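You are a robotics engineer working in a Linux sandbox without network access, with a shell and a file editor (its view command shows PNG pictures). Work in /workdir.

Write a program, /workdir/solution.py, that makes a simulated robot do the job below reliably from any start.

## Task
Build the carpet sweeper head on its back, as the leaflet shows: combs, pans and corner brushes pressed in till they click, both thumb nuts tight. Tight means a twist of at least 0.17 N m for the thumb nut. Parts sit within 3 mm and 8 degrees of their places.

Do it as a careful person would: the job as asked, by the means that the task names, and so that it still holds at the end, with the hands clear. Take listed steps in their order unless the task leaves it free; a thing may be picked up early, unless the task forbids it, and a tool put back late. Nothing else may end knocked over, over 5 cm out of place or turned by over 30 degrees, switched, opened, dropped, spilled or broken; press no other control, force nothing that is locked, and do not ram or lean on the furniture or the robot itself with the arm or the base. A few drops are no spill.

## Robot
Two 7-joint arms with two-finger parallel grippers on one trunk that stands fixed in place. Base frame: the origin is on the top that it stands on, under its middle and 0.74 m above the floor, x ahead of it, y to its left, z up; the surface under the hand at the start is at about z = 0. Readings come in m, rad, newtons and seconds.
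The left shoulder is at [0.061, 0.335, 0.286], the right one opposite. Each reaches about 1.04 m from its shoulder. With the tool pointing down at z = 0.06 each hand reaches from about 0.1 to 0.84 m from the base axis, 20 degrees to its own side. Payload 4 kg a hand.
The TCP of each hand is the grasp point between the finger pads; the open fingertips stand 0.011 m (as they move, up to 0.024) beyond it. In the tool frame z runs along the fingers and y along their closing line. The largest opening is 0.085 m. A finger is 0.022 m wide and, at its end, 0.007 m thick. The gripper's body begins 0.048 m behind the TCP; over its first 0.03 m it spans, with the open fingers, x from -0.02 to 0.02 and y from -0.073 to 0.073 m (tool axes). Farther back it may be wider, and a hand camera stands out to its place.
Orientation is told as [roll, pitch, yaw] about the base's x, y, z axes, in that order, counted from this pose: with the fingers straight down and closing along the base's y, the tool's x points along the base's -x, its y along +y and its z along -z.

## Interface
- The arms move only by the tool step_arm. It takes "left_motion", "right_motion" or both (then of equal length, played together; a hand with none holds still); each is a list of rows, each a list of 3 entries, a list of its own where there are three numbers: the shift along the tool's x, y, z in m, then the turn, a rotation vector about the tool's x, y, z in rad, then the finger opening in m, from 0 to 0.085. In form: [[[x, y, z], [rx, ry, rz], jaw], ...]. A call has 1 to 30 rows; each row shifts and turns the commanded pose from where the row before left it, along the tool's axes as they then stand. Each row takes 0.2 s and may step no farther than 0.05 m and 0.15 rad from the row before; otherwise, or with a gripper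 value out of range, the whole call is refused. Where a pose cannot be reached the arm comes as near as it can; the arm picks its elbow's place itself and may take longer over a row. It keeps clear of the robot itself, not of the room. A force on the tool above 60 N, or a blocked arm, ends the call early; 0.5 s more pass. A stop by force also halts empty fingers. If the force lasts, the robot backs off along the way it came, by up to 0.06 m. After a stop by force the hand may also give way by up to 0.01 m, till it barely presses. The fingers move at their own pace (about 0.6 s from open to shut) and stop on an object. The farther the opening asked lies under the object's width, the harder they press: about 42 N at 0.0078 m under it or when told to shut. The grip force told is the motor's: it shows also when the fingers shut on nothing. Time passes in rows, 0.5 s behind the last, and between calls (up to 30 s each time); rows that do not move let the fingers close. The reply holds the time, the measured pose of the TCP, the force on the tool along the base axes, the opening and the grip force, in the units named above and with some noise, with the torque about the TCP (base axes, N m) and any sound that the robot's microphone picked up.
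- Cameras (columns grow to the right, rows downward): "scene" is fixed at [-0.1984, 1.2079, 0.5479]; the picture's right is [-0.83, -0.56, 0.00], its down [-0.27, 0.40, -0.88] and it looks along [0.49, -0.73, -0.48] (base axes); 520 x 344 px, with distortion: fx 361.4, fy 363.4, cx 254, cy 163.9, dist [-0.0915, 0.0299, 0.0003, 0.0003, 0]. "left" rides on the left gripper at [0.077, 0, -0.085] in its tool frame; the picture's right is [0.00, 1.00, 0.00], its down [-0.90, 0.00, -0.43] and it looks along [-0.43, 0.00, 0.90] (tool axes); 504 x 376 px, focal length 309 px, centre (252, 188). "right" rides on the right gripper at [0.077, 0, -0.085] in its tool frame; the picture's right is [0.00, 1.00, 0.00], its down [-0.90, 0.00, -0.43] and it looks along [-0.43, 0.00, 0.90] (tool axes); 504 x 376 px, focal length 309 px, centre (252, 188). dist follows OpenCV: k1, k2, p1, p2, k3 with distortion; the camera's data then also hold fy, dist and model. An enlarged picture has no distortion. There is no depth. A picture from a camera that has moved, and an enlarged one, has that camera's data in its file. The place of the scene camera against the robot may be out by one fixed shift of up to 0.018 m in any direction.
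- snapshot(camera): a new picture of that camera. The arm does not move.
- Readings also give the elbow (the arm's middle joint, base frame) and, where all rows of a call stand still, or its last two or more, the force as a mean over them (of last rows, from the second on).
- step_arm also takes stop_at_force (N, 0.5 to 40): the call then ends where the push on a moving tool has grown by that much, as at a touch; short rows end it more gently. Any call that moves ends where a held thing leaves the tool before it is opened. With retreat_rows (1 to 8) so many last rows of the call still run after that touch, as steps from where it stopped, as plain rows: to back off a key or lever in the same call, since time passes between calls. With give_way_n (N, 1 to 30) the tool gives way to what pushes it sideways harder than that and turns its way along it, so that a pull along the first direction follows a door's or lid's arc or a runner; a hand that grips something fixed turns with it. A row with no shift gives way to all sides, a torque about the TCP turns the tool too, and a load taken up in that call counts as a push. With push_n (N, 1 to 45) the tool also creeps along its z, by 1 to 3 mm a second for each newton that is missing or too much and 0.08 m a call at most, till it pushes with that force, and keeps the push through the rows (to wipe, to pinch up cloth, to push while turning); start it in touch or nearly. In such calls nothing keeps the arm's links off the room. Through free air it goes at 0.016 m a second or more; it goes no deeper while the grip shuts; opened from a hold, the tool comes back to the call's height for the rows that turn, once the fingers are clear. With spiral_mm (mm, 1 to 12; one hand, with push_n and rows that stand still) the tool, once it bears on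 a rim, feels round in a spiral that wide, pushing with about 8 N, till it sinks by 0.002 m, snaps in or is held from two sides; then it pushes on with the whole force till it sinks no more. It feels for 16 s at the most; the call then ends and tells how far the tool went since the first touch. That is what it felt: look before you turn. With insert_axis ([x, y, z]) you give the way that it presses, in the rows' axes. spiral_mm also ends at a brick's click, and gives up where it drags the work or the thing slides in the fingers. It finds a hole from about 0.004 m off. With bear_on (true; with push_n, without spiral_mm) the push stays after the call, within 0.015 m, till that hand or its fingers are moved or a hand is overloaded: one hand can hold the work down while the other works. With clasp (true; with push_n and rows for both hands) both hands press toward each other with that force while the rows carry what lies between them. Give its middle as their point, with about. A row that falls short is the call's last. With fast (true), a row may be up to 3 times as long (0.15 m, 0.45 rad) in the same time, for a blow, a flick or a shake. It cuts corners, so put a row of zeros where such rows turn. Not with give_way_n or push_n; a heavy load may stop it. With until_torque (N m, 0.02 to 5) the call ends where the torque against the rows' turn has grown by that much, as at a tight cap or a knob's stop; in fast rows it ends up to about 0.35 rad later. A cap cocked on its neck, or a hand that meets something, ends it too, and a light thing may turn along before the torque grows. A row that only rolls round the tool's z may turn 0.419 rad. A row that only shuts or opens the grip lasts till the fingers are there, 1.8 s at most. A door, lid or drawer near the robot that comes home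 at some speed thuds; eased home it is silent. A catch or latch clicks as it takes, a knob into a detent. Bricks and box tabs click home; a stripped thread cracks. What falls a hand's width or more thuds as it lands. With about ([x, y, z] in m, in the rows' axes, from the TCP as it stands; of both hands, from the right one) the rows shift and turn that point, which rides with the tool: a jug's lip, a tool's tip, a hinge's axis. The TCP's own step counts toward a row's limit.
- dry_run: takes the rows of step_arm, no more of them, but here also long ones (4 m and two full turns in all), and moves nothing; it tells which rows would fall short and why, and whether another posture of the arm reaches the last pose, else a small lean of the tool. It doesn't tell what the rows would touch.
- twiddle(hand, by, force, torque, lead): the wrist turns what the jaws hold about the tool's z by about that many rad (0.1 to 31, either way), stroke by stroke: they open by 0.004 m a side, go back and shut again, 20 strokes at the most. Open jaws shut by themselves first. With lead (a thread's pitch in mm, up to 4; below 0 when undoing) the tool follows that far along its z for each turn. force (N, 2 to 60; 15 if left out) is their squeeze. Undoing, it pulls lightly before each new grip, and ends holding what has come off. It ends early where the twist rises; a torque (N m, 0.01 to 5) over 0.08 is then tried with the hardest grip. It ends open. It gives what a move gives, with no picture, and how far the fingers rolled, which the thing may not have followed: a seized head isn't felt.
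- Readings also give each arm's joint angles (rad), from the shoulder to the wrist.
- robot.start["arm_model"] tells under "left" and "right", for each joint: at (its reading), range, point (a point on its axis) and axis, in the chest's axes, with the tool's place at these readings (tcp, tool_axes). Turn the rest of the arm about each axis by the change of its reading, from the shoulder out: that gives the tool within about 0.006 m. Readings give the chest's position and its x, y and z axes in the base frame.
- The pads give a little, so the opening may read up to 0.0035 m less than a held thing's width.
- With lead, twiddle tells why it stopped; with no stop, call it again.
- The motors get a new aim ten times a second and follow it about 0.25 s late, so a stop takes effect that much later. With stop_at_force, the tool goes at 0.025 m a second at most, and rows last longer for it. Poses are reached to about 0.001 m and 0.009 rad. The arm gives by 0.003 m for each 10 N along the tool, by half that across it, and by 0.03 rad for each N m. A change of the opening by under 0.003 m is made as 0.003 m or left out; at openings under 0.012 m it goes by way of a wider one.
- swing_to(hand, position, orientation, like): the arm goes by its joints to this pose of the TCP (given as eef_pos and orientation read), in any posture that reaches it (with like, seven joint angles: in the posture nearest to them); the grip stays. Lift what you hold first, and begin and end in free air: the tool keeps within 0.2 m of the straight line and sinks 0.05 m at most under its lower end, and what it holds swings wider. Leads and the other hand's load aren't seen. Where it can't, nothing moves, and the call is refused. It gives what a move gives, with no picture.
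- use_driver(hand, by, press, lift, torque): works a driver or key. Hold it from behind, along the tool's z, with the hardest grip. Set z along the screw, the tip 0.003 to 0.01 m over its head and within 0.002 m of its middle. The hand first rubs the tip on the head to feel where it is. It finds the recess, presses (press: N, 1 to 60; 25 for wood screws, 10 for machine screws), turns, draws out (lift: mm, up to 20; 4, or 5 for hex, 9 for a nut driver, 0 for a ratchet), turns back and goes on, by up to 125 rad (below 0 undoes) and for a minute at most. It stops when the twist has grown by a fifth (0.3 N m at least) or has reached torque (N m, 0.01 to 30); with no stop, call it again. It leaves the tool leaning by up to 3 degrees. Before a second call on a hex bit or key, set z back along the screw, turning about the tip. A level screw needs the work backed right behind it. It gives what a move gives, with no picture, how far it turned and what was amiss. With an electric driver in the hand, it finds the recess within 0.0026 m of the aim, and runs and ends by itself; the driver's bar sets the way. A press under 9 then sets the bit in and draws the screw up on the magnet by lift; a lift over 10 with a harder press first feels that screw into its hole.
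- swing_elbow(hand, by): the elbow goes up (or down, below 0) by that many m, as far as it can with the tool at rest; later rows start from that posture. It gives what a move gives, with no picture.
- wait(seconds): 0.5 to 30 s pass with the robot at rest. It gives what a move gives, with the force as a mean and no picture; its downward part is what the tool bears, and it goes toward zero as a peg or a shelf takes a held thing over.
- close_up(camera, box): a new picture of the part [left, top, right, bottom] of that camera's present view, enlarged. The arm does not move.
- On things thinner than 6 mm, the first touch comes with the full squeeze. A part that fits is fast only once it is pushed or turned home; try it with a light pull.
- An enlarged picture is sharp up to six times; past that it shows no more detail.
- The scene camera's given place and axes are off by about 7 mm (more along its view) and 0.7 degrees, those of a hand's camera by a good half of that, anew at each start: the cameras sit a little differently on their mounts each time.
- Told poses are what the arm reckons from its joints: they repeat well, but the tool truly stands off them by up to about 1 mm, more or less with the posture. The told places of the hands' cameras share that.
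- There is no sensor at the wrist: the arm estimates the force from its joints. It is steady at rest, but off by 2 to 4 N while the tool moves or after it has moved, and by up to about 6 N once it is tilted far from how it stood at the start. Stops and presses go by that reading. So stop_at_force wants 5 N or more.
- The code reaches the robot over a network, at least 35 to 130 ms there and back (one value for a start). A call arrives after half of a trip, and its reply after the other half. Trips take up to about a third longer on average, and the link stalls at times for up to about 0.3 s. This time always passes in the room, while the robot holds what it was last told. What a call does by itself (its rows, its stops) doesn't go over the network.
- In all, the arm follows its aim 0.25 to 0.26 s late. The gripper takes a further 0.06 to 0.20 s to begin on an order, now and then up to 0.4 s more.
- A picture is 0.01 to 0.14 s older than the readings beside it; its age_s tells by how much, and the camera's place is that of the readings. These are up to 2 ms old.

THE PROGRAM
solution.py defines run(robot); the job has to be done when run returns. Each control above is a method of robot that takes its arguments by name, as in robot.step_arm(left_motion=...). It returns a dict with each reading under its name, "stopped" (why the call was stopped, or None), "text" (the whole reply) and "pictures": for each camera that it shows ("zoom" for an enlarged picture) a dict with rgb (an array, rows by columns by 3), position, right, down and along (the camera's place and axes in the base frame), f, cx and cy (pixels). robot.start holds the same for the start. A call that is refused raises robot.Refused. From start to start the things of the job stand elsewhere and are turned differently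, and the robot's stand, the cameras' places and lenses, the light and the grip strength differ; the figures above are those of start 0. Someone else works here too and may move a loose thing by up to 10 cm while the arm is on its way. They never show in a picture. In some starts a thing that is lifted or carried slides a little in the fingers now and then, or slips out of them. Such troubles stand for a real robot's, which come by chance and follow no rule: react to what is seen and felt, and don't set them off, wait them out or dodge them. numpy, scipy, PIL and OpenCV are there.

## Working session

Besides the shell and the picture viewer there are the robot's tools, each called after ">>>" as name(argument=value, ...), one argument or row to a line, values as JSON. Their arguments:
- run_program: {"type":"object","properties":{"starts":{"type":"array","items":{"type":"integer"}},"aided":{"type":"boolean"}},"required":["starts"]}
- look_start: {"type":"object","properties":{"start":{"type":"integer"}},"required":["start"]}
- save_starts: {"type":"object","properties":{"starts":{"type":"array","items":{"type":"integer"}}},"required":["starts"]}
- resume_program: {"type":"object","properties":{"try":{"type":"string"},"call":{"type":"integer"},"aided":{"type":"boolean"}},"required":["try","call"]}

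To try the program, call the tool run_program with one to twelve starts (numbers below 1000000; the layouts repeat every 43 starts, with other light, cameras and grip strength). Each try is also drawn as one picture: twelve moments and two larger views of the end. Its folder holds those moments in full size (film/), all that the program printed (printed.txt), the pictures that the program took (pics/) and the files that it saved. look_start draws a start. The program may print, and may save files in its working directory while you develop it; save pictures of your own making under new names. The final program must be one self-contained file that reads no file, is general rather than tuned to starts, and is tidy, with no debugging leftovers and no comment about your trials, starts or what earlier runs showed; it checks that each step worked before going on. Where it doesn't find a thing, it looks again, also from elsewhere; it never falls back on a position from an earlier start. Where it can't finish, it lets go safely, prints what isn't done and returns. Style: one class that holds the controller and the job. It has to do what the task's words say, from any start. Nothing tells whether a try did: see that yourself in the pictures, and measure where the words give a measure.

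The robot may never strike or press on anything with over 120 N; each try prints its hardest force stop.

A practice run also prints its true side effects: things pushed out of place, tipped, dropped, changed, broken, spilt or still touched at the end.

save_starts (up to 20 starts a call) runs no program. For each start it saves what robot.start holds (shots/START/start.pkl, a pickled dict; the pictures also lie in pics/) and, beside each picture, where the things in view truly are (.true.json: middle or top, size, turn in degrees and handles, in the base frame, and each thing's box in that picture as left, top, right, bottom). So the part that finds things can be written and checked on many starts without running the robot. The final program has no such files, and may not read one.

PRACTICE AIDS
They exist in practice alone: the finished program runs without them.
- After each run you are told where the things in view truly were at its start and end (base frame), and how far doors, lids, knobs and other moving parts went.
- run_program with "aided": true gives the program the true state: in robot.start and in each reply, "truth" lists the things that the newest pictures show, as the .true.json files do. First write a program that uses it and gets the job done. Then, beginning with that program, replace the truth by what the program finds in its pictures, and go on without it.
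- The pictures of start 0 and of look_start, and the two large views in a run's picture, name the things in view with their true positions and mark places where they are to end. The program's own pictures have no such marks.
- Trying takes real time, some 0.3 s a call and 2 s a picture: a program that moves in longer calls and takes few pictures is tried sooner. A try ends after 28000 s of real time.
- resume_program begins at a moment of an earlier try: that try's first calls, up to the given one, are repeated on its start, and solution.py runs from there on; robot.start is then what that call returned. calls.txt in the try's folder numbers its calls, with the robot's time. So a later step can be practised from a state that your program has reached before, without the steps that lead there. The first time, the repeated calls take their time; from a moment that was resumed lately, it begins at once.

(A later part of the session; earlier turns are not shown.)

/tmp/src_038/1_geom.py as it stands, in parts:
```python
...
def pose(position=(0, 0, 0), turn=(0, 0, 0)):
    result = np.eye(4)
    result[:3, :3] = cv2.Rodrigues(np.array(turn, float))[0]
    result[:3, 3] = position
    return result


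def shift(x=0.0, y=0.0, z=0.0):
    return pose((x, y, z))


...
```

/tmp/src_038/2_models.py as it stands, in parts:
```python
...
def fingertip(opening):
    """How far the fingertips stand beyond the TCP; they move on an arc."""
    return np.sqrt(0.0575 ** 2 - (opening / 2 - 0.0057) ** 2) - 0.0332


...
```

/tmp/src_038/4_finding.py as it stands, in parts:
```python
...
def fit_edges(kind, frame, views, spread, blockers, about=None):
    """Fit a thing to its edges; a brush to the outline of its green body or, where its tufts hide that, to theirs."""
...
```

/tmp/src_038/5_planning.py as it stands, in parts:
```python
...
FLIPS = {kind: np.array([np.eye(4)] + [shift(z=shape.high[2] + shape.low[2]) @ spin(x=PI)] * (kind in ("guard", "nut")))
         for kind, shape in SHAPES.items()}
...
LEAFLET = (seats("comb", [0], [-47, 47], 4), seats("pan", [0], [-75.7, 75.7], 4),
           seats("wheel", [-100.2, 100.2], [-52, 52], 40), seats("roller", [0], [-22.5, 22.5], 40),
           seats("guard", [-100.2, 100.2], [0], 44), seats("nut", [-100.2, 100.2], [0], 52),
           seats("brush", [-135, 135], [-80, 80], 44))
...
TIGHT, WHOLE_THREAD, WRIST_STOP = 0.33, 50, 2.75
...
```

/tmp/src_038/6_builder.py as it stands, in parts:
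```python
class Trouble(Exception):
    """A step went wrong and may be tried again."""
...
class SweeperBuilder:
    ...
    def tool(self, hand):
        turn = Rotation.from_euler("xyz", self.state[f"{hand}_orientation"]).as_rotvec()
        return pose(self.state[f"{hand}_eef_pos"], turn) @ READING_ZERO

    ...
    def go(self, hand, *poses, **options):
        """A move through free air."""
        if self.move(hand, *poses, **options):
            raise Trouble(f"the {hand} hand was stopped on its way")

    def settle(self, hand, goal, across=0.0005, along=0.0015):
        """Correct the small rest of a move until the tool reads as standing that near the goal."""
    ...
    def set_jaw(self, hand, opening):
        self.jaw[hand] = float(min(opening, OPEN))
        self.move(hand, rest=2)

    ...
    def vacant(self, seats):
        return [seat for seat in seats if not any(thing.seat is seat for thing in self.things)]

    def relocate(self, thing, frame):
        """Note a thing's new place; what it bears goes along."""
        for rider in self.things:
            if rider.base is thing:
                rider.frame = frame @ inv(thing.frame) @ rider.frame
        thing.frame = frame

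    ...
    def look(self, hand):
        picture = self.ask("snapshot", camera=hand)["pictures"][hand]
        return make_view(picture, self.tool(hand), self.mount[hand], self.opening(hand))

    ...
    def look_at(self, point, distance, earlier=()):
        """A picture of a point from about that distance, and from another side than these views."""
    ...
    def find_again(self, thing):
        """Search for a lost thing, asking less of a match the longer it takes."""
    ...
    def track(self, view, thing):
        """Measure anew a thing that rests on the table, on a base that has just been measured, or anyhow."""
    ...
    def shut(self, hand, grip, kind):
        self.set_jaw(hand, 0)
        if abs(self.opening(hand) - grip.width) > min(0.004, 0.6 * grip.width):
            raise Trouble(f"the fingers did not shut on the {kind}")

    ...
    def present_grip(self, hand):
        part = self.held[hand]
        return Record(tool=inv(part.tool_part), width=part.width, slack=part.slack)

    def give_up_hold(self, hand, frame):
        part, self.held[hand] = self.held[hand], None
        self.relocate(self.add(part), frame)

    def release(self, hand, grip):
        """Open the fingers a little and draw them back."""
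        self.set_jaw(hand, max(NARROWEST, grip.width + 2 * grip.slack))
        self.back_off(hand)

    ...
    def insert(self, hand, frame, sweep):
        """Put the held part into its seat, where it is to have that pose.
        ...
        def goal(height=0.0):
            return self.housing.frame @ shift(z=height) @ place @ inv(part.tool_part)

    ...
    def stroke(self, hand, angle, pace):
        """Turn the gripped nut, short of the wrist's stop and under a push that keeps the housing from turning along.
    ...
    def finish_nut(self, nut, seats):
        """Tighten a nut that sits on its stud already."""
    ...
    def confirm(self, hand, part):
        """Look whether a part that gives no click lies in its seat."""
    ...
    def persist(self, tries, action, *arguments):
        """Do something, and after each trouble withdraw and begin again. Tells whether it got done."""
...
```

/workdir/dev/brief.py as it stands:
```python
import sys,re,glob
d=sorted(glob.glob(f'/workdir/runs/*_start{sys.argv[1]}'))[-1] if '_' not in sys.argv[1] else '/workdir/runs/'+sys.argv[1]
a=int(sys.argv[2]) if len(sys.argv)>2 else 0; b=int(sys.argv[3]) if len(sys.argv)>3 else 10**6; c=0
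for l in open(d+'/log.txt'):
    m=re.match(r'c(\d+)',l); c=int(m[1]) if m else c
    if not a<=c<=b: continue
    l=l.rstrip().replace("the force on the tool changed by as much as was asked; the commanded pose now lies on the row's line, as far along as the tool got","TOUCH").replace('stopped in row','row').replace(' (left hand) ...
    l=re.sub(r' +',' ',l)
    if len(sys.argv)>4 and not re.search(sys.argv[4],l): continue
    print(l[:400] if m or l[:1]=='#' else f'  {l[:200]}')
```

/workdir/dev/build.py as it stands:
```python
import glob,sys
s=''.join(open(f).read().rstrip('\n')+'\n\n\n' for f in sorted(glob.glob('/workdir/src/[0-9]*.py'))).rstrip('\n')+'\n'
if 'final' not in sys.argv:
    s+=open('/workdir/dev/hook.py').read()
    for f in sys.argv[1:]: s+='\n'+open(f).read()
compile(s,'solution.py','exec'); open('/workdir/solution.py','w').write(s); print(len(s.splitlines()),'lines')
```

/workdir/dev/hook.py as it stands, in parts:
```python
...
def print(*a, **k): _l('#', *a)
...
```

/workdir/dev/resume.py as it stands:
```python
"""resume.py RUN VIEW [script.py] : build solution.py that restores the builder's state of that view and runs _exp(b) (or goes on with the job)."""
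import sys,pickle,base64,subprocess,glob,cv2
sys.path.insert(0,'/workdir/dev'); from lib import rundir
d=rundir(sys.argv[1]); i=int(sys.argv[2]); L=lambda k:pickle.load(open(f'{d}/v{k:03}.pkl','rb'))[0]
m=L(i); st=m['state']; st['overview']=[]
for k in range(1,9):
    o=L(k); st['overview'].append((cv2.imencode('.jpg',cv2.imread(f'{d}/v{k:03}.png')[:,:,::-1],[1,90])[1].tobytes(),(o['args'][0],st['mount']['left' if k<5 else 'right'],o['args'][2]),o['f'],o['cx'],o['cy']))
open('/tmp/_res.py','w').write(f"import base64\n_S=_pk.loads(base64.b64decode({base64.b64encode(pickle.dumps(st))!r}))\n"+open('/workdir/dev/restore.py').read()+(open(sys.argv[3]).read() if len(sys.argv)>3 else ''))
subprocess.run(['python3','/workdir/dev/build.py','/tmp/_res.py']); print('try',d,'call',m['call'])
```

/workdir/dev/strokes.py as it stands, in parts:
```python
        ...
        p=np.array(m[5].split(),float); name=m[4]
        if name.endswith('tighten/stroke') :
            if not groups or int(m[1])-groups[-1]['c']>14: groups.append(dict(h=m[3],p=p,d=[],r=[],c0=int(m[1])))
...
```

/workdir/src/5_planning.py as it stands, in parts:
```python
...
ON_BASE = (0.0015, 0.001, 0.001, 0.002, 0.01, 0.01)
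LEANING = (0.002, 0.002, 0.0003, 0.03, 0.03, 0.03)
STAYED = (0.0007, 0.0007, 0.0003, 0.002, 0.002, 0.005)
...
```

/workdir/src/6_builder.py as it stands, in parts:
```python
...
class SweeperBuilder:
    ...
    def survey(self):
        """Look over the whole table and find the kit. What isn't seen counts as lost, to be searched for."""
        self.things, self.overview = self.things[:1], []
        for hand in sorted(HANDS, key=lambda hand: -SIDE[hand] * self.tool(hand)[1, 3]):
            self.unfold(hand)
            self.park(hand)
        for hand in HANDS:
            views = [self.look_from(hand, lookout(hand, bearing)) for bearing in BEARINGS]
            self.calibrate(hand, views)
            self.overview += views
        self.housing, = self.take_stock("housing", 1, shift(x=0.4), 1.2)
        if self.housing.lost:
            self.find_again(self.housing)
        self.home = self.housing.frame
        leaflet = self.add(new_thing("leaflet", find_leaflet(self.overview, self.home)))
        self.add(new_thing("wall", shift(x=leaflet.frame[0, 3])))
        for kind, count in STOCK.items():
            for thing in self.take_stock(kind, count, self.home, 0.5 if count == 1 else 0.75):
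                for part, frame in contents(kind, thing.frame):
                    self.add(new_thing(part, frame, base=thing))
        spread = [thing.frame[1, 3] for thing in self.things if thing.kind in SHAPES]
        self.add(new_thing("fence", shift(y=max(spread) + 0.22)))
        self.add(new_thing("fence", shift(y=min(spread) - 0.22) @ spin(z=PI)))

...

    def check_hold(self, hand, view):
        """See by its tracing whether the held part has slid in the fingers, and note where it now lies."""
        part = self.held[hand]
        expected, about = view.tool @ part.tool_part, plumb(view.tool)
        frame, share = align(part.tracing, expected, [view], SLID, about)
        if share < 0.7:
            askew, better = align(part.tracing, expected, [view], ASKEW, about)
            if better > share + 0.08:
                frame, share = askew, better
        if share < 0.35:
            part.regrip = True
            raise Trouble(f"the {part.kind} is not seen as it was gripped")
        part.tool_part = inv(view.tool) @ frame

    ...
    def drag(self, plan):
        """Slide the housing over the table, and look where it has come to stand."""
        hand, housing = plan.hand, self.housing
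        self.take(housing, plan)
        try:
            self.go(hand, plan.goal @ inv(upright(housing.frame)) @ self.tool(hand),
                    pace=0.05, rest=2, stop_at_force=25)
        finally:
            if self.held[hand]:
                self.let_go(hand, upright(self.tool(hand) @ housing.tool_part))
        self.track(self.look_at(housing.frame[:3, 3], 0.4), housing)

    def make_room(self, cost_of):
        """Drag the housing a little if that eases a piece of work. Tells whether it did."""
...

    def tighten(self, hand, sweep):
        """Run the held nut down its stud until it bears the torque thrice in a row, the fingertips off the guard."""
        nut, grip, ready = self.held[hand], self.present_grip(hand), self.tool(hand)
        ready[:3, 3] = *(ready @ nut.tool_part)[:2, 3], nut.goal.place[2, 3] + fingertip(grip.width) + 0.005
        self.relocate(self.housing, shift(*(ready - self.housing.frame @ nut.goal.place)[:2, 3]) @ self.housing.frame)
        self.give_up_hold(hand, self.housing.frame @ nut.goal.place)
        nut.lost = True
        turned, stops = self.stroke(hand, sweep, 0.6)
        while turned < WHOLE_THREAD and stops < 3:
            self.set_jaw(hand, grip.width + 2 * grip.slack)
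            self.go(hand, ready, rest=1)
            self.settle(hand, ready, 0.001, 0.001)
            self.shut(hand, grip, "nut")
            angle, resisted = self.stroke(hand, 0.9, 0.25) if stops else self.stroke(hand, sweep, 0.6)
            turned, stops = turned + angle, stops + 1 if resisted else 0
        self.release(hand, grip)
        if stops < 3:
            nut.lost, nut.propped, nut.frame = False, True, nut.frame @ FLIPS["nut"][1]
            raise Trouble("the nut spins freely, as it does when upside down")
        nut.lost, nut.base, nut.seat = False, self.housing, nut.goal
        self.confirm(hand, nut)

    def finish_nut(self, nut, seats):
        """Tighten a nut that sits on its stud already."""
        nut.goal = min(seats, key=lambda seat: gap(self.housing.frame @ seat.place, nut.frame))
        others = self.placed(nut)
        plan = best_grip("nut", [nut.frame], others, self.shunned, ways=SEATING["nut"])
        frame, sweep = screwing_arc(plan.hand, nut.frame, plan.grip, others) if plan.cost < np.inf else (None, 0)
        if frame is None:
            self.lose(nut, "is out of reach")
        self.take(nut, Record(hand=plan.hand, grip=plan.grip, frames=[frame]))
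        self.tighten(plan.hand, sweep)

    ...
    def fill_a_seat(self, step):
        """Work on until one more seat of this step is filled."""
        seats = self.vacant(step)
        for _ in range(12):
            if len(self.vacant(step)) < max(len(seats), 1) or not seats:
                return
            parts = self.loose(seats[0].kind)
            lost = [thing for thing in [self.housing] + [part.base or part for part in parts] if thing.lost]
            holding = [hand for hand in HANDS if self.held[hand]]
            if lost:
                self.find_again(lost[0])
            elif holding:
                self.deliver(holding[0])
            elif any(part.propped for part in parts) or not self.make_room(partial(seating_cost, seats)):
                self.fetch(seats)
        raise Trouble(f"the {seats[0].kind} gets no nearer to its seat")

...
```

```bash
cd /workdir; python3 dev/brief.py 038_start79 676 746 | cut -c1-200 | sed 's/insert\///; s/tighten\///'
```

```text
c677 t1204 r _lw/lower/settle n2 [239.6 331.7 91.8] F [-1.5, 0.1, -0.6] o24.8 g44
c678 t1205 r _lw/lower/settle n2 [238.3 331.3 92.4] F [-1.2, 0.8, -1.1] o24.8 g44
c679 t1206 r _lw/lower/settle n2 [239.4 331.7 90.9] F [-1.6, 1.1, -0.4] o24.8 g43
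c680 t1207 r _lw/lower/settle n2 [239.3 331.3 91.1] F [-2.5, 0.9, 0.0] o24.8 g44
c681 t1208 r _lw/lower/settle n2 [238.9 332.4 91.7] F [-2.4, 1.3, -1.6] o24.8 g44
c682 t1209 r _lw/lower/settle n2 [239. 332.2 91.5] F [-2.4, 1.2, -1.6] o24.8 g44
c683 t1210 r _lw/lower/touch_down n3 [239. 332.2 91.5] F [-2.33, 1.21, -1.54] o24.8 g44
c684 t1213 r lower/touch_down/feel n10 [239.4 331.8 84. ] F [-1.9, 1.4, 1.0] o24.8 g44 row 8: TOUCH
c685 t1214 r lower/touch_down/bear n4 [239.4 331.8 84. ] F [-1.92, 2.1, 0.71] o24.8 g44
c686 t1231 r _lw/lower n2 [244.2 331.6 83.9] F [-1.52, 0.85, 4.35] o24.8 g44 the right tool went since the first touch: [0.0048, -0.0002, -0.0001]
c687 t1233 r _lw/lower/bear n4 [244.1 330.8 83.9] F [-0.89, 5.12, 0.79] o24.8 g44
# lower nut True [ 5. -0.8 5.3]
c688 t1234 r stroke/bear n4 [244.1 330.8 83.8] F [-2.17, 2.08, 8.67] o24.8 g43
c689 t1240 r stroke n27 [243.5 331.5 82.6] F [-2.9, -0.6, 13.4] o24.8 g44
c690 t1242 r stroke/bear n4 [243.5 331.3 82.6] F [-1.91, 3.95, 7.11] o24.8 g44
c691 t1243 r set_jaw n2 [243.5 331.2 82.5] F [-1.13, 2.12, 0.19] o31.7 g0
c692 t1247 r tighten n18 [244.3 329.8 75.3] F [-1.4, 1.1, -0.6] o31.7 g0
c693 t1248 r settle n2 [243.4 330.7 80.4] F [-2.1, 0.3, -2.0] o31.7 g0
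c694 t1250 r settle n2 [243.9 332. 81.3] F [-2.4, 1.0, -0.9] o31.7 g0
c695 t1251 r shut/set_jaw n2 [243.8 332. 81.5] F [-2.96, 0.91, -0.39] o24.8 g44
c696 t1252 r stroke/bear n4 [243.8 332. 81.4] F [-4.1, -2.67, 7.62] o24.8 g43
c697 t1258 r stroke n27 [245.1 332.2 80.6] F [-2.3, -5.9, 14.2] o24.8 g44
c698 t1260 r stroke/bear n4 [245.1 332.2 80.6] F [-1.31, 0.35, 5.64] o24.8 g43
c699 t1261 r set_jaw n2 [245.1 332.1 80.4] F [-2.43, 0.77, -0.42] o31.7 g0
c700 t1265 r tighten n17 [242.1 330.9 75.6] F [-1.4, 1.4, -0.1] o31.7 g0
c701 t1266 r settle n2 [243.4 331.4 80.4] F [-2.7, 1.0, 0.7] o31.7 g0
c702 t1268 r shut/set_jaw n2 [243.2 331.7 80.8] F [-2.33, 1.62, 0.06] o24.8 g44
c703 t1269 r stroke/bear n4 [243.2 331.7 80.7] F [-3.22, -2.28, 7.95] o24.8 g44
c704 t1278 r stroke n27 [243.6 333.6 79.7] F [-3.5, -2.1, 14.4] o24.8 g43
c705 t1279 r stroke/bear n4 [243.6 333.5 79.7] F [-1.4, 2.55, 6.58] o24.8 g44
c706 t1281 r set_jaw n2 [243.6 333.5 79.5] F [-2.16, 0.57, -0.42] o31.7 g0
c707 t1285 r tighten n18 [243.2 329.2 75.4] F [-1.5, -0.8, 0.3] o31.7 g0
c708 t1286 r settle n2 [243.8 331.6 80.2] F [-1.4, 0.1, -0.6] o31.7 g0
c709 t1288 r shut/set_jaw n2 [243.9 331.7 80.2] F [-1.08, 0.25, -0.06] o24.8 g44
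c710 t1289 r stroke/bear n4 [244. 331.7 80.2] F [-1.97, -3.78, 8.16] o24.8 g44
c711 t1295 r stroke n27 [241.9 334.9 79.2] F [-2.3, -1.7, 12.9] o25.2 g44
c712 t1296 r stroke/bear n4 [241.9 334.7 79.3] F [-1.2, 2.72, 6.77] o24.8 g44
c713 t1298 r set_jaw n2 [241.9 334.7 79.3] F [-0.15, -0.24, -0.38] o31.7 g0
c714 t1302 r tighten n17 [246. 328.4 75.3] F [-1.3, -0.7, 2.4] o32.0 g0
c715 t1303 r settle n2 [243.1 331.5 79.2] F [-2.2, 0.8, -1.8] o31.7 g0
c716 t1304 r settle n2 [243.3 332.6 81.1] F [-0.9, 0.4, -1.2] o31.7 g0
c717 t1305 r settle n2 [243.7 330.9 80.4] F [-1.8, 1.6, -0.3] o31.7 g0
c718 t1307 r shut/set_jaw n2 [244.2 331.7 81.1] F [-1.26, 2.51, 0.09] o23.2 g44
c719 t1308 r stroke/bear n4 [244.2 331.7 81.1] F [-0.91, 0.32, 7.66] o23.2 g44
c720 t1314 r stroke n27 [239.9 335.5 79.9] F [-5.1, 3.5, 15.1] o23.2 g44
c721 t1316 r stroke/bear n4 [240.2 334.4 80. ] F [-4.02, 4.33, 6.57] o23.2 g44
c722 t1317 r set_jaw n2 [240.1 334.4 79.9] F [-2.15, 1.32, -0.03] o32.0 g0
c723 t1322 r tighten n18 [246.6 328.5 75.3] F [-1.4, 0.7, 1.1] o32.0 g0
c724 t1323 r settle n2 [243.6 331.7 80.7] F [-1.5, 1.1, -0.2] o32.0 g0
c725 t1324 r shut/set_jaw n2 [243.7 331.8 80.9] F [-1.4, 1.42, 0.09] o23.2 g43
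c726 t1325 r stroke/bear n4 [243.7 331.8 80.9] F [-2.29, -2.42, 8.38] o23.2 g44
c727 t1331 r stroke n27 [241.8 336.2 79.8] F [-1.9, 3.1, 12.9] o23.2 g44
c728 t1333 r stroke/bear n4 [241.8 336. 79.8] F [-2.6, 1.86, 7.22] o23.2 g44
c729 t1334 r set_jaw n2 [241.8 335.9 79.7] F [-0.65, 0.02, -1.04] o32.0 g0
c730 t1338 r tighten n17 [245.4 328.2 75.4] F [-1.8, -1.5, 3.2] o32.0 g0
c731 t1340 r settle n2 [243.5 330.6 78.8] F [-1.1, -0.3, -1.2] o32.0 g0
c732 t1340 r settle n2 [243.6 332.2 81.2] F [-1.1, 0.8, -0.5] o32.0 g0
c733 t1342 r shut/set_jaw n2 [243.8 332.4 81.2] F [-1.1, 1.55, 0.0] o24.5 g44
c734 t1343 r stroke/bear n4 [243.9 332.4 81.2] F [-1.99, -2.25, 8.09] o24.5 g44
c735 t1349 r stroke n27 [240.4 336. 79.6] F [-4.4, -0.4, 14.8] o23.2 g44
c736 t1351 r stroke/bear n4 [240.8 335.5 79.6] F [-2.99, 3.63, 7.37] o23.2 g44
c737 t1352 r set_jaw n2 [240.8 335.5 79.5] F [-1.16, 0.35, 0.46] o32.0 g0
c738 t1356 r tighten n18 [246.4 328.2 75.2] F [-0.9, 1.3, 4.4] o32.4 g0
c739 t1358 r settle n2 [243.5 331.1 78.8] F [-1.0, 0.4, -1.5] o32.4 g0
c740 t1358 r settle n2 [243.4 331.9 81.3] F [-1.0, 0.3, 0.0] o32.4 g0
c741 t1360 r shut/set_jaw n2 [243.1 331.5 80.4] F [-1.26, 0.52, -1.16] o24.5 g44
c742 t1362 r stroke/bear n4 [243.2 331.8 80.3] F [-2.19, -3.0, 2.69] o24.5 g44
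c743 t1368 r stroke n27 [240.6 338.8 78.8] F [-4.7, 1.5, 15.2] o23.2 g44
c744 t1369 r stroke/bear n4 [243.2 336. 78.6] F [-3.0, 3.62, 7.7] o23.2 g44
c745 t1372 r set_jaw n2 [243.4 336. 77.2] F [-2.06, 1.35, 0.21] o32.4 g0
c746 t1376 r tighten n18 [244.3 328.6 75.3] F [-0.1, 0.0, 3.8] o32.4 g1
```

```bash
cd /workdir; cat src/3_vision.py | sed -n 150,279p; grep -n "def measure" -A22 src/4_finding.py
```

```text
    keep = in_frame(view, project(view, apply(frame, points)))
    keep[keep] = ~covered(view, apply(frame, points[keep]), blockers)
    points, across = points[keep], np.cross(tangents[keep], points[keep] - eye)
    across /= norm(across, axis=1, keepdims=True) + 1e-12
    if outline and not is_tracing:
        ahead, back = (crosses(shape, points + s * 0.7 * MM * across, eye, behind=True) for s in (1, -1))
        points, across = points[ahead != back], (across * np.where(ahead, -1, 1)[:, None])[ahead != back]
    return apply(frame, points), across @ frame[:3, :3].T


def edge_model(shape, frame, view, about, blockers, outline):
    """The model's visible edge points in the picture: pixels, normals, their change with the pose, px per m."""
    world, across = visible_edges(shape, frame, view, blockers, outline)
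    normals = (across @ view.camera[:3, :3])[:, :2]
    length = norm(normals, axis=1, keepdims=True) + 1e-9
    scale = view.f / ((world - view.camera[:3, 3]) @ view.camera[:3, 2:3]) / length
    local = across @ about[:3, :3]
    slopes = np.c_[local, np.cross(apply(inv(about), world), local)] * scale
    return project(view, world), normals / length, slopes, scale[:, 0]


def edge_profiles(image, pixels, normals, offsets):
    """Contrast across each edge point at these offsets; in a mask, the fall from inside to outside."""
    image = image if image.ndim == 3 else cv2.GaussianBlur(image, (3, 3), 0.8)
    step = offsets[1] - offsets[0]
    line = np.r_[offsets[0] - step, offsets, offsets[-1] + step]
    spots = pixels[:, None] + line[:, None] * normals[:, None]
    along = (normals[:, ::-1] * [1, -1])[:, None]
    values = sum(sample(image, spots + k * along) for k in (-1.7, 0, 1.7)) / 3
    fall = values[:, :-2] - values[:, 2:]
    return norm(fall, axis=2) if image.ndim == 3 else 60 * np.maximum(np.nan_to_num(fall), 0)


def edge_peaks(image, pixels, normals):
    """Strength and offset of the edges that cross each normal near its point."""
    offsets = np.arange(-7, 7.1, 0.5)
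    contrast = edge_profiles(image, pixels, normals, offsets)
    left, middle, right = contrast[:, :-2], contrast[:, 1:-1], contrast[:, 2:]
    return (middle * ((middle >= left) & (middle >= right) & (middle > 3)),
            offsets[1:-1] + 0.25 * (right - left) / np.maximum(2 * middle - left - right, 1e-3))


def nearest_edges(peaks, places, expected, slack):
    """For each point, the strength of the best edge near the expected offset, and how far it lies from there."""
    misses = np.clip(places - expected[:, None], -20, 20)
    pick = np.arange(len(peaks)), (np.sqrt(peaks) * np.exp(-(misses / slack[:, None]) ** 2)).argmax(1)
    return peaks[pick], np.where(peaks[pick] > 0, misses[pick], 0)


def trace(shape, frame, view, blockers):
    """A tracing of a thing: all the edges that the picture shows on it, laid onto its solid."""
    slopes = np.stack([cv2.Sobel(view.image, -1, 1, 0), cv2.Sobel(view.image, -1, 0, 1)], -1)
    rows, columns = np.nonzero(cv2.Canny(*np.moveaxis(slopes, -1, 0).astype(np.int16).copy(), 25, 50, L2gradient=True))
    pixels, slopes = np.c_[columns, rows].astype(float), slopes[rows, columns]
    normals = slopes[np.arange(len(rows)), norm(slopes, axis=2).argmax(1)]
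    normals /= norm(normals, axis=1, keepdims=True)
    misses = nearest_edges(*edge_peaks(view.image, pixels, normals), 0 * rows, 1 + 0 * rows)[1]
    way, eye = rays(view, pixels + misses[:, None] * normals), view.camera[:3, 3]
    depth = np.fmin.reduce(passages(shape, apply(inv(frame), [eye]), apply(inv(frame), eye + way), 0.6 * MM)[0], 1)
    points, tangents = eye + way * depth[:, None], np.cross(way, normals @ view.camera[:3, :2].T)
    keep = np.isfinite(depth) & (np.abs(misses) < 1)
    keep[keep] = ~covered(view, points[keep], [view.hand, *blockers])
    return Record(points=apply(inv(frame), points[keep]), tangents=tangents[keep] @ frame[:3, :3])


def align(shape, frame, views, spread, about=None, blockers=(), colour=None):
    """Fit a model's edges to one picture or several, or its outline to where they show a colour.

    spread is the doubt about the pose: three shifts and three turns in the frame about.
    Gives the fitted pose and the share of the model's edge points that lie on an edge (NaN if too few show).
    Edges in the rarest direction count extra, so that the ends of a long part hold it lengthwise.
    """
    about = pose(frame[:3, 3]) if about is None else about
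    images = [colour_mask(view, colour) if colour else view.image for view in views]
    spread, change, share = np.array(spread, float), np.zeros(6), 0.0

    def moved():
        return about @ pose(change[:3], change[3:]) @ inv(about) @ frame

    for doubt in (1.0, 0.25, 0.0):
        models = [edge_model(shape, moved(), view, about, [view.hand, *blockers], bool(colour)) for view in views]
        scans = [(image, *model[:2]) for image, model in zip(images, models) if len(model[0])]
        _, normals, slopes, scale = map(np.concatenate, zip(*models))
        if len(normals) < 15:
            return frame, np.nan
        rare = (normals @ np.linalg.eigh(normals.T @ normals)[1][:, 0]) ** 4 + 1e-9
        weights = 1 + rare / rare.mean()
        if np.percentile(norm(slopes * spread * doubt, axis=1), 90) > 1:
            change += best_overlay(scans, slopes, weights, spread, doubt, change)
        if doubt < 1:
            change, hits = snap_to_edges(scans, slopes, scale, spread, change)
            share = np.average(hits, weights=weights)
    return moved(), share


def best_overlay(scans, slopes, weights, spread, doubt, change):
    """The change of pose that lays the most edge points on contrast."""
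    some = slice(None, None, 1 + len(slopes) // 500)
    slopes, weights = slopes[some], np.float32(weights[some] / weights[some].sum())
    wander = np.percentile(norm(slopes * spread * doubt, axis=1), 90)
    step = max(1.0, wander / 20)
    count = int(3 * wander / step) + 4
    contrast = np.vstack([edge_profiles(*scan, step * np.arange(-count, count + 1)) for scan in scans])[some]
    contrast = (contrast / (contrast + 25)).astype(np.float32)
    starts = np.arange(len(slopes)) * (2 * count + 1)

    def score(trials, fineness):
        width = int(0.3 * wander * fineness / step) | 1
        table = cv2.blur(cv2.dilate(contrast, np.ones((1, width), np.uint8)), (width, 1))
        table[:, [0, -1]] = 0
        index = np.clip(trials @ slopes.T / step + count + 0.5, 0, 2 * count).astype(int)
        return table.ravel()[index + starts] @ weights - 0.003 * (((change + trials) / spread) ** 2).sum(1)

    return search(score, spread * doubt)[0]


def snap_to_edges(scans, slopes, scale, spread, start):
    """Robust least squares on the nearest strong edges. Gives the change of pose, and which points lie on an edge."""
    peaks, places = map(np.vstack, zip(*(edge_peaks(*scan) for scan in scans)))
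    tolerance = np.maximum(0.7, 0.3 * MM * scale)
    change = start.copy()
    for slack in (3, 2, 1.5, 1, 1, 1):
        strength, miss = nearest_edges(peaks, places, slopes @ (change - start), 2 * slack * tolerance)
        weight = strength / (strength + 10) / (1 + (miss / (slack * tolerance)) ** 2) / tolerance ** 2
        weight *= min(1, 150 / len(slopes))
        change += np.linalg.solve((slopes.T * weight) @ slopes + np.diag(spread ** -2),
                                  slopes.T @ (weight * miss) - change / spread ** 2)
    return change, (strength > 5) & (np.abs(miss) < 1.5 * tolerance)


156:def measure(kind, frame, view, doubt, blockers):
157-    """Fit a resting thing, first to its colour's outline and then to its edges; gives pose and share of edges."""
158-    spread = np.multiply(ON_TABLE, (doubt, doubt, 1, 1, 1, doubt))
159-    frame, outline = align(BULKS[kind], frame, [view], spread, None, blockers, COLOURS[kind])
160-    frame, edges = fit_edges(kind, frame, [view], np.multiply(ON_TABLE, 0.5), blockers)
161-    weight = {"wheel": 0, "roller": 0, "housing": 0.3}.get(kind, 0.5)
162-    return frame, edges if np.isnan(outline) else weight * outline + (1 - weight) * edges
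163-
164-
165-def fit_edges(kind, frame, views, spread, blockers, about=None):
166-    """Fit a thing to its edges; a brush to the outline of its green body or, where its tufts hide that, to theirs."""
167-    if kind != "brush":
168-        return align(SHAPES[kind], frame, views, spread, about, blockers)
169-    eyes = apply(inv(frame), [view.camera[:3, 3] for view in views])
170-    oblique = [view for view, eye in zip(views, eyes) if eye[2] < 0.96 * norm(eye)]
171-    if oblique:
172-        return align(SHAPES[kind], frame, oblique, spread, about, blockers, "greenness")
173-    return align(BULKS[kind], frame, views, spread, about, blockers, "tufted")
174-
175-
176-def best_fit(kind, guesses, view, blockers, about=None, margin=0.0):
177-    """Of the fits from several guesses, each a pose and its spread, the one that has the most edges in place.
178-
```

```bash
cd /workdir; grep -n "^#" runs/038_start79/log.txt | tail -22 | cut -c1-200; grep -n "^#" runs/038_start45/log.txt | tail -32 | cut -c1-200; cat dev/ed.py
```

```text
1148:# Trouble: the nut is not in its place.
1160:#    EXAM nut views 123 [251.  62.  25.] -> [261.  80.  57.] q0.63
1167:#    EXAM nut views 126 [410. 214.  25.] -> [406. 218.  59.] q0.92
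1168:# FOUND nut v122-128 prop zrow [ 0.04 -0.02  1.  ] ([0.0, -0.0, -0.0], 0.059, 0)
1191:# Trouble: the nut is not in its place.
1201:#    EXAM nut views 134 [411. 214.  25.] -> [407. 219.  58.] q0.92
1202:# FOUND nut v133-136 prop zrow [-0.02 -0.02  1.  ] ([-0.0, -0.0, -1.0], 0.059, 0)
1225:# Trouble: the nut is not in its place.
1237:#    EXAM nut views 142 [253.  61.  25.] -> [263.  79.  57.] q0.63
1244:#    EXAM nut views 145 [410. 215.  25.] -> [406. 219.  59.] q0.93
1245:# FOUND nut v141-147 prop zrow [-0.01 -0.01  1.  ] ([-1.0, 0.0, -0.0], 0.059, 0)
1269:# Trouble: the nut is not in its place.
1279:#    EXAM nut views 153 [410. 214.  25.] -> [407. 219.  59.] q0.91
1280:# FOUND nut v152-155 prop zrow [0.01 0.04 1.  ] ([-0.0, 1.0, -0.0], 0.059, 0)
1309:# Trouble: the nut is not in its place.
1319:#    EXAM nut views 161 [400. 220.  25.] -> [407. 219.  60.] q0.91
1320:# FOUND nut v160-163 prop zrow [0.02 0.03 1.  ] ([-0.0, 0.0, 1.0], 0.059, 0)
1347:# Trouble: the nut is not in its place.
1357:#    EXAM nut views 169 [409. 214.  25.] -> [405. 218.  59.] q0.92
1358:# FOUND nut v168-171 prop zrow [-0.03 -0.04  1.  ] ([-1.0, 0.0, 0.0], 0.059, 0)
1389:# Trouble: the nut is not in its place.
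1391:# Not done: 1 x nut, 4 x brush.
794:# FOUND nut v101-104 table zrow [0. 0. 1.] ([-0.0, -0.0, 0.0], 0.005, 0)
864:#    lower nut True [ 1.9 -2.7  4.8]
1101:#    lower nut True [ 2.1 -3.7  4.3]
1169:# Trouble: the fingers did not shut on the nut.
1184:#    EXAM nut views 127 [265. 348.  25.] -> [257. 344.  60.] q0.93
1185:# FOUND nut v126-129 prop zrow [-0.01  0.    1.  ] ([0.0, -1.0, -0.0], 0.06, 0)
1210:# Trouble: the nut is not in its place.
1220:#    EXAM nut views 135 [140.  95.  25.] -> [133.  98.  60.] q0.93
1221:# FOUND nut v134-137 prop zrow [-0.05 -0.    1.  ] ([0.0, -1.0, 0.0], 0.06, 0)
1246:# Trouble: the nut is not in its place.
1256:#    EXAM nut views 143 [140. 101.  25.] -> [130. 106.  77.] q0.79
1257:# FOUND nut v142-145 prop zrow [ 0.04 -0.03  1.  ] ([0.0, -0.0, 1.0], 0.076, 4)
1284:# Trouble: the nut is not in its place.
1294:#    EXAM nut views 151 [140.  96.  25.] -> [134.  99.  60.] q0.94
1295:# FOUND nut v150-153 prop zrow [-0.06 -0.02  1.  ] ([0.0, -1.0, 0.0], 0.06, 0)
1320:# Trouble: the nut is not in its place.
1330:#    EXAM nut views 159 [140.  96.  25.] -> [134.  98.  60.] q0.94
1331:# FOUND nut v158-161 prop zrow [0.06 0.04 1.  ] ([0.0, -2.0, 0.0], 0.06, 0)
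1360:# Trouble: the nut is not in its place.
1370:#    EXAM nut views 167 [133. 102.  25.] -> [128. 104.  60.] q0.94
1371:# FOUND nut v166-169 prop zrow [ 0.05 -0.03  1.  ] ([1.0, -1.0, 1.0], 0.059, 0)
1397:# Trouble: the nut is not in its place.
1407:#    EXAM nut views 175 [317. -21.  25.] -> [298. -14.  56.] q0.79
1408:# FOUND nut v174-177 prop zrow [-0.02  0.03  1.  ] ([-0.0, 0.0, -1.0], 0.057, 0)
1434:# Trouble: the nut is not in its place.
1444:#    EXAM nut views 183 [136.  99.  25.] -> [132. 101.  58.] q0.95
1445:# FOUND nut v182-185 prop zrow [0.05 0.01 1.  ] ([1.0, -0.0, -0.0], 0.058, 0)
1472:# Trouble: the nut is not in its place.
1483:#    EXAM nut views 191 [130. 112.  25.] -> [127. 106.  57.] q0.93
1484:# FOUND nut v190-193 prop zrow [-0.03  0.03  1.  ] ([-1.0, -1.0, -1.0], 0.058, 0)
1510:# Trouble: the nut is not in its place.
1513:# Not done: 1 x nut, 4 x brush.
def sub(f,*pairs):
    import glob
    f=glob.glob(f'/workdir/src/{f}_*.py')[0] if isinstance(f,int) else f
    s=open(f).read()
    for a,b in zip(pairs[::2],pairs[1::2]):
        if isinstance(a,tuple):
            i=s.index(a[0]); j=s.index(a[1],i) if a[1] else len(s); s=s[:i]+b+s[j:]
        else:
            assert a in s,a; s=s.replace(a,b)
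    open(f,'w').write(s)
```

```bash
cd /workdir; cat > /tmp/e.py <<'E'
import sys; sys.path.insert(0,'dev'); from ed import sub
sub(6,
("    def tighten(self, hand, sweep):", "    def finish_nut("),
'''    def turn_back(self, hand, nut, grip, ready):
        """Let go of the nut, turn back to the ready pose well over the guard, and grip the nut where it is seen."""
        self.set_jaw(hand, grip.width + 2 * grip.slack)
        self.go(hand, shift(z=0.012) @ self.tool(hand), shift(z=0.012) @ ready, rest=1)
        frame, share = fit_edges("nut", nut.frame, [self.look(hand)], ON_STUD, [])
        if share < 0.4:
            raise Trouble("the nut is not seen on its stud")
        nut.frame[:3, 3], ready[:2, 3] = frame[:3, 3], frame[:2, 3]
        self.settle(hand, ready, 0.001, 0.001)
        self.shut(hand, grip, "nut")

    def tighten(self, hand, sweep):
        """Run the held nut down its stud until it bears the torque thrice in a row."""
        nut, grip, ready = self.held[hand], self.present_grip(hand), self.tool(hand)
        self.give_up_hold(hand, pose((ready @ nut.tool_part)[:3, 3]))
        ready[:3, 3], nut.lost = (*nut.frame[:2, 3], nut.goal.place[2, 3] + fingertip(grip.width) + 0.005), True
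        turned, stops = self.stroke(hand, sweep, 0.6)
        while turned < WHOLE_THREAD and stops < 3:
            self.turn_back(hand, nut, grip, ready)
            angle, resisted = self.stroke(hand, 0.9, 0.25) if stops else self.stroke(hand, sweep, 0.6)
            turned, stops = turned + angle, stops + 1 if resisted else 0
        self.release(hand, grip)
        self.relocate(self.housing, shift(*(ready - self.housing.frame @ nut.goal.place)[:2, 3]) @ self.housing.frame)
        nut.lost, nut.frame = False, self.housing.frame @ nut.goal.place
        if stops < 3:
            nut.propped, nut.frame = True, nut.frame @ FLIPS["nut"][1]
            raise Trouble("the nut spins freely, as it does when upside down")
        nut.base, nut.seat = self.housing, nut.goal
        self.confirm(hand, nut)

''',
'''        self.track(self.look_at(housing.frame[:3, 3], 0.4), housing)

''','''        self.check_housing()

''',
'''    def check_hold(self, hand, view):''','''    def check_housing(self):
        self.track(self.look_at(self.housing.frame[:3, 3], 0.4), self.housing)

    def check_hold(self, hand, view):''',
'''            self.find_again(self.housing)
        for _ in range(3):
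            miss''','''            self.find_again(self.housing)
        self.check_housing()
        for _ in range(3):
            miss''',
'''            if lost:
                self.find_again(lost[0])
''','''            if lost:
                if not self.housing.lost:
                    self.check_housing()
                self.find_again(lost[0])
''')
sub(5,"LEANING = (","ON_STUD = (0.002, 0.002, 0.001, 0.005, 0.005, 0.005)\nLEANING = (")
E
python3 /tmp/e.py; grep -n "view 9[5-8]" runs/038_start79/log.txt; cat dev/restore.py; python3 dev/resume.py 038_start79 96
```

```text
914:c662 view 95 take/_lk
923:c667 view 96 take/grip/_lk
929:c672 view 97 insert/take_aim/_lk
938:c675 view 98 insert/take_aim/_lk
def _dev(b):
    S=[s for step in LEAFLET for s in step]; T=[Record(**t) for t in _S['T']]; g=lambda L,i: None if i is None else L[i]
    for t in T: t.base,t.seat,t.goal=g(T,t.base),g(S,t.seat),g(S,t.goal)
    b.things=T[:_S['n']]; b.held={h:g(T,i) for h,i in _S['held'].items()}; b.jaw=_S['jaw']; b.mount=_S['mount']; b.home=_S['home']; b.housing=T[_S['housing']]
    for png,a,f,cx,cy in _S['overview']:
        b.overview.append(_mv(dict(rgb=cv2.imdecode(np.frombuffer(png,'u1'),1),f=f,cx=cx,cy=cy),*a))
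    b.call('wait',seconds=0.5)
    if '_exp' in globals(): _exp(b)
    else: b.survey=lambda:None; b.run()
2202 lines
try /workdir/runs/038_start79 call 667
```

```bash
cd /workdir; cat > /tmp/nutonly.py <<'E'
def _exp(b):
    step=LEAFLET[5]; going=True
    while going and b.vacant(step): going=b.persist(10,b.fill_a_seat,step)
    print('nuts done',going)
E
python3 dev/resume.py 038_start79 97 /tmp/nutonly.py; grep -n "take_aim" runs/038_start45/log.txt | grep view | tail -2;  grep -n "take_aim" runs/038_start74/log.txt | grep view | sed -n '25,32p'
```

```text
2206 lines
try /workdir/runs/038_start79 call 672
1083:c784 view 124 insert/take_aim/_lk
1090:c786 view 125 insert/take_aim/_lk
791:c545 view 98 insert/take_aim/_lk
798:c547 view 99 insert/take_aim/_lk
985:c714 view 107 insert/take_aim/_lk
992:c716 view 108 insert/take_aim/_lk
1235:c940 view 128 insert/take_aim/_lk
1242:c942 view 129 insert/take_aim/_lk
1277:c967 view 133 insert/take_aim/_lk
1284:c969 view 134 insert/take_aim/_lk
```

>>> resume_program(
  try="/workdir/runs/038_start79",
  call=672,
  aided=true,
)

```text
start 79: the program ran to its end; ended at 1561 s after 164 calls; force stops 0; side effects: none; picture: runs/039_start79/film.png
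truly, at the start (base frame, m): sweeper housing middle [0.243, 0.234, 0.03], turned -89.0 degrees; brush roller middle [0.178, 0.581, 0.028], turned -112.0 degrees; wheel guard middle [0.597, -0.072, 0.004], turned 146.0 degrees; brush roller middle [0.245, 0.554, 0.028], turned -112.0 degrees; wheel guard middle [0.436, -0.047, 0.004], turned -92.0 degrees; sweeper wheel middle [0.251, 0.024, 0.03], turned -109.0 degrees; sweeper wheel middle [0.234, -0.025, 0.03], turned -109.0 degrees; sweeper wheel middle [0.218, -0.074, 0.03], turned -109.0 degrees; brush comb middle [0.435, 0.353, 0.005], turned -78.0 degrees; dust pan middle [0.376, 0.562, 0.02], turned -102.0 degrees; thumb nut middle [0.393, 0.013, 0.005], turned -100.0 degrees; brush comb middle [0.437, 0.152, 0.005], turned -113.0 degrees; dust pan middle [0.563, 0.575, 0.02], turned -131.0 degrees; thumb nut middle [0.436, -0.228, 0.005], turned 80.0 degrees; corner brush middle [0.376, -0.108, 0.01], turned -150.0 degrees; corner brush middle [0.318, -0.178, 0.01], turned -69.0 degrees
truly, at the end (base frame, m): sweeper housing middle [0.241, 0.258, 0.03], turned -94.0 degrees; brush roller middle [0.218, 0.259, 0.04], turned 86.0 degrees; wheel guard middle [0.248, 0.358, 0.048], turned -94.0 degrees; brush roller middle [0.263, 0.257, 0.04], turned 86.0 degrees; wheel guard middle [0.233, 0.158, 0.048], turned -93.0 degrees; sweeper wheel middle [0.182, 0.161, 0.04], turned -93.0 degrees; sweeper wheel middle [0.286, 0.154, 0.04], turned -93.0 degrees; sweeper wheel middle [0.196, 0.361, 0.04], turned -93.0 degrees; sweeper wheel middle [0.299, 0.355, 0.04], turned -94.0 degrees; brush comb middle [0.194, 0.261, 0.023], turned 86.0 degrees; dust pan middle [0.316, 0.253, 0.024], turned -94.0 degrees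; thumb nut middle [0.247, 0.358, 0.057], turned 20.0 degrees; brush comb middle [0.287, 0.255, 0.023], turned 86.0 degrees; dust pan middle [0.165, 0.263, 0.024], turned 86.0 degrees; thumb nut middle [0.234, 0.159, 0.057], turned -102.0 degrees; corner brush middle [0.376, -0.108, 0.01], turned -150.0 degrees
# nuts done True
 real 807
```

```bash
cd /workdir; python3 dev/brief.py 039_start79 | cut -c1-200 | sed 's/insert\///; s/tighten\///' | grep -v "bear\|set_jaw" | head -150
```

```text
c1 t1199 r _dev n0 [237.8 331.4 177.1] F [0.1, 0.11, -1.03] o24.8 g44
c3 t1201 r take_aim/travel n3 [237.9 332.8 177.8] F [-2.0, 0.4, -1.2] o24.8 g44
c4 view 1 _exp/take_aim
   fit ? q0.71 [ 0.3 -0. -0.3] [-0. -0.6 -0. ]
   fit housing mask q0.89 [0. 0.4 0.4] [ 0.2 -0. -0.1]
   fit housing q0.92 [ 0.6 -0.2 -0. ] [-0. 0. 0.]
   fit housing mask q0.90 [0.1 0.4 0.4] [ 0.2 -0. -0.1]
   fit housing q0.91 [ 0.6 -0.2 -0.1] [-0. 0. 0.]
c5 t1204 r _exp/take_aim n6 [238.5 332. 91.4] F [-1.7, 2.2, -1.1] o24.8 g44
c6 view 2 _exp/take_aim
   fit ? q0.75 [ 0.2 -0. -0.1] [ 0. -0.4 -0. ]
   fit housing q0.82 [-0.1 -0.4 0.3] [ 0.1 -0. -0. ]
   fit housing q0.82 [-0.1 -0.5 0.2] [ 0.1 -0. 0. ]
c8 t1206 r _lw/lower/settle n2 [239.2 331.1 90.8] F [-1.8, 1.5, -1.0] o24.8 g45
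c9 t1208 r _lw/lower/touch_down n3 [239.3 331.3 91.1] F [-1.67, 1.5, -1.31] o24.8 g44
c10 t1210 r lower/touch_down/feel n9 [239.3 331.3 83.8] F [-2.8, 1.5, 1.0] o24.8 g44 row 8: TOUCH
c12 t1228 r _lw/lower n2 [243.2 332.1 83.8] F [-1.58, 0.96, 4.29] o24.8 g44 the right tool went since the first touch: [0.0038, 0.0008, -0.0002]
# lower nut True [ 3.9 -0.2 5.3]
c15 t1241 r stroke n27 [241.9 332.1 82.5] F [-4.0, -2.8, 15.2] o24.8 g44
c18 t1248 r turn_back n19 [242.5 329.1 86.7] F [-2.6, 0.8, 0.0] o31.7 g0
c19 view 3 turn_back
   fit nut q0.94 [-0.2 0.3 0.5] [-0. -0. 0.]
c20 t1250 r turn_back/settle n2 [241.8 332.2 80.7] F [-1.5, 1.1, -0.1] o31.7 g0
c23 t1258 r stroke n27 [243.2 332.7 79.8] F [-2.8, -4.9, 13.8] o24.8 g43
c26 t1266 r turn_back n19 [240.3 330.5 87.5] F [-0.7, 0.8, -0.7] o31.7 g0
c27 view 4 turn_back
   fit nut q0.94 [ 0.1 0.8 -0.6] [-0. -0. 0.]
c28 t1267 r turn_back/settle n2 [242.7 333.4 80.6] F [-3.0, 1.7, 1.0] o31.7 g0
c31 t1276 r stroke n27 [244. 334.5 80.2] F [-1.6, -6.1, 14.6] o24.8 g44
c34 t1283 r turn_back n19 [241.3 331.5 87.5] F [-0.7, 2.2, -0.9] o32.0 g0
c35 view 5 turn_back
   fit nut q0.94 [ 0.7 2. -0.2] [-0. 0. -0.]
c36 t1284 r turn_back/settle n2 [242.8 334.7 81. ] F [-1.4, 0.5, 0.3] o31.7 g0
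c39 t1293 r stroke n27 [244.2 335.7 80.4] F [-2.4, -5.1, 14.4] o24.8 g44
c42 t1301 r turn_back n19 [241.1 333.7 86.8] F [-0.6, 0.5, -0.3] o31.7 g0
c43 view 6 turn_back
   fit nut q0.92 [ 0.4 1.1 -0.6] [-0.1 -0. -0. ]
c44 t1302 r turn_back/settle n2 [244.1 336.3 80.8] F [-1.0, 1.4, 1.8] o31.7 g0
c47 t1311 r stroke n27 [245.1 337.5 80.2] F [-1.8, -3.7, 14.1] o24.8 g44
c50 t1318 r turn_back n19 [242.4 334.9 85.8] F [-1.9, 0.4, -0.6] o31.7 g0
c51 view 7 turn_back
   fit nut q0.95 [ 0.8 2.2 -0.5] [-0. 0. -0.]
c52 t1320 r turn_back/settle n2 [244.1 337.8 81.1] F [-2.1, 0.5, 0.6] o31.7 g0
c55 t1329 r stroke n27 [244.9 338.9 80.3] F [-1.6, -5.4, 17.0] o24.8 g44
c58 t1336 r turn_back n19 [244.8 337.3 87. ] F [-2.5, 1.2, 0.2] o31.7 g0
c59 view 8 turn_back
   fit nut q0.92 [ 0.3 0.9 -0.6] [-0.1 -0.1 -0. ]
c60 t1337 r turn_back/settle n2 [243.9 339.6 81. ] F [-1.9, -0.9, 0.3] o31.7 g0
c63 t1348 r stroke n27 [245.2 340.2 80.5] F [-1.7, -4.9, 15.2] o24.8 g44
c66 t1355 r turn_back n18 [244. 338. 85.5] F [-1.2, 0.9, -1.1] o31.7 g0
c67 view 9 turn_back
   fit nut q0.92 [ 0.3 1.6 -0. ] [-0. -0. -0.]
c68 t1356 r turn_back/settle n2 [244.4 340.7 81.5] F [-1.3, 1.5, 0.2] o31.7 g0
c71 t1366 r stroke n27 [245.7 342.1 80.9] F [-2.2, -5.5, 15.1] o24.8 g44
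c74 t1373 r turn_back n19 [243.4 338.9 86.6] F [-2.0, 0.4, -1.0] o31.7 g0
c75 view 10 turn_back
   fit nut q0.92 [ 0.2 1.8 -0.3] [-0.1 -0.1 -0. ]
c76 t1374 r turn_back/settle n2 [244.9 342.5 81.2] F [-1.3, 0.3, -0.1] o31.7 g0
c79 t1383 r stroke n27 [246.3 343.6 79.1] F [-2.1, -6.1, 14.1] o24.8 g44
c82 t1390 r turn_back n19 [243.7 341. 85.8] F [-1.7, 1.8, 0.2] o31.7 g0
c83 view 11 turn_back
   fit nut q0.94 [ 0.5 1.8 -0.3] [-0. 0. -0.]
c84 t1392 r turn_back/settle n2 [245.9 344.3 81.5] F [-1.6, 0.6, 0.4] o31.7 g0
c87 t1400 r stroke n27 [246.8 344.8 79.9] F [-2.9, -6.2, 15.0] o24.8 g44
c90 t1408 r turn_back n19 [243.9 342.9 88.8] F [-1.7, 0.6, -0.6] o31.7 g0
c91 view 12 turn_back
   fit nut q0.86 [ 0.4 0.9 -0.5] [-0.1 -0.1 -0. ]
c92 t1409 r turn_back/settle n2 [245.5 345.2 80.3] F [-1.4, 0.3, -1.3] o31.7 g0
c95 t1419 r stroke n27 [246.8 345.7 79.3] F [-2.6, -5.3, 13.1] o24.8 g44
c98 t1426 r turn_back n19 [244.9 344.4 87.6] F [-1.4, 1.4, -0.4] o31.7 g0
c99 view 13 turn_back
   fit nut q0.90 [ 0.1 1.4 -0.2] [-0. 0. 0.]
c100 t1427 r turn_back/settle n2 [245.5 346.2 80.7] F [-0.9, 1.4, -1.1] o31.7 g0
c103 t1436 r stroke n27 [247.5 346.8 80.4] F [-2.4, -5.9, 16.5] o24.8 g44
c106 t1444 r turn_back n19 [244.3 345.4 87.6] F [-2.4, -0.2, -1.0] o31.7 g0
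c107 view 14 turn_back
   fit nut q0.92 [ 0.7 0.8 -0.4] [-0.1 -0.1 -0. ]
c108 t1445 r turn_back/settle n2 [246.5 347.8 80.5] F [-2.2, -0.3, -0.7] o31.7 g0
c111 t1457 r stroke n27 [248. 348.1 79.6] F [-2.5, 0.4, -0.6] o24.8 g44 row 26: the torque grew by the amount asked
c114 t1464 r turn_back n17 [247. 347.5 92.4] F [-1.1, 1.1, 0.1] o31.7 g0
c115 view 15 turn_back
   fit nut q0.89 [ 0.4 1.3 -1. ] [-0.1 -0. 0. ]
c116 t1465 r turn_back/settle n2 [246.9 348.9 81.5] F [-2.0, 0.4, 0.1] o31.7 g0
c119 t1475 r stroke n25 [247.5 349.9 80.7] F [-3.1, -4.9, 14.7] o23.2 g44
c122 t1481 r turn_back n9 [247. 346.7 87.5] F [-2.3, 1.1, 0.2] o32.0 g0
c123 view 16 turn_back
   fit nut q0.90 [0. 1. 0.1] [-0. -0. 0.]
c124 t1482 r turn_back/settle n2 [246.4 349.8 81.8] F [-1.8, 0.4, -0.8] o32.0 g0
c127 t1491 r stroke n27 [248.3 351.1 80.4] F [-0.8, -4.4, 14.2] o23.2 g44
c130 t1498 r turn_back n19 [245.6 348.2 86. ] F [-1.3, 0.7, -0.7] o32.0 g0
c131 view 17 turn_back
   fit nut q0.92 [-0.1 2.2 0.1] [-0.1 -0.1 -0. ]
c132 t1499 r turn_back/settle n2 [246.5 352. 80.7] F [-1.0, 0.9, -0.2] o32.0 g0
c135 t1508 r stroke n27 [248.2 352.4 80. ] F [-2.7, -4.0, 14.1] o23.2 g44
c138 t1516 r turn_back n19 [245.8 351.4 87.3] F [-0.7, -0.1, 0.1] o32.0 g0
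c139 view 18 turn_back
   fit nut q0.88 [ 0.2 1.2 -0.7] [-0.1 0. 0. ]
c140 t1517 r turn_back/settle n2 [247.1 353.1 81.5] F [-1.5, -0.3, -1.0] o32.0 g0
c143 t1526 r stroke n27 [248. 353.2 80.5] F [-3.1, 1.3, -0.2] o23.2 g44 row 24: the torque grew by the amount asked
c146 t1532 r turn_back n16 [247. 352.5 92.6] F [-1.4, -0.2, -1.0] o32.0 g0
c147 view 19 turn_back
   fit nut q0.86 [ 0. 0.5 -0.3] [-0.1 0. 0. ]
c148 t1533 r turn_back/settle n2 [247.3 354.4 80.8] F [-1.5, 1.3, -1.0] o32.0 g0
c151 t1541 r stroke n25 [248.1 357.3 77.5] F [-2.0, 0.1, 1.1] o23.2 g44 row 17: the torque grew by the amount asked
c154 t1547 r turn_back n6 [247.8 353.8 93.7] F [-1.5, 0.4, 0.1] o32.0 g0
c155 view 20 turn_back
   fit nut q0.97 [0.4 2.2 0.1] [-0.1 -0. 0. ]
c156 t1548 r turn_back/settle n2 [247.3 355.5 80.4] F [-1.9, 0.7, -1.0] o32.0 g0
c159 t1556 r stroke n25 [247.1 358.7 76.5] F [-1.4, 0.8, 0.1] o23.2 g44 row 18: the torque grew by the amount asked
c162 t1560 r release/back_off n5 [247. 358.2 122.8] F [-0.8, 0.7, -1.6] o32.0 g0
c163 t1561 r confirm/back_off n3 [245.6 348.5 182.4] F [-0.3, 1.1, -1.2] o85.1 g0
c164 view 21 confirm
   fit housing mask q0.84 [-8.8 3.3 -0. ] [ 0.1 -0. -4.2]
   fit housing q0.87 [ 0.2 -0.3 0.2] [-0. 0. -0.]
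   fit housing mask q0.85 [-8.8 3.3 -0. ] [ 0.1 -0. -4.2]
   fit housing q0.88 [ 0.2 -0.3 0.2] [-0. 0. -0.]
   fit nut q1.00 [0.2 0. 0.3] [ 0. -0.3 0. ]
# nuts done True
  END 807 cpu 9
```

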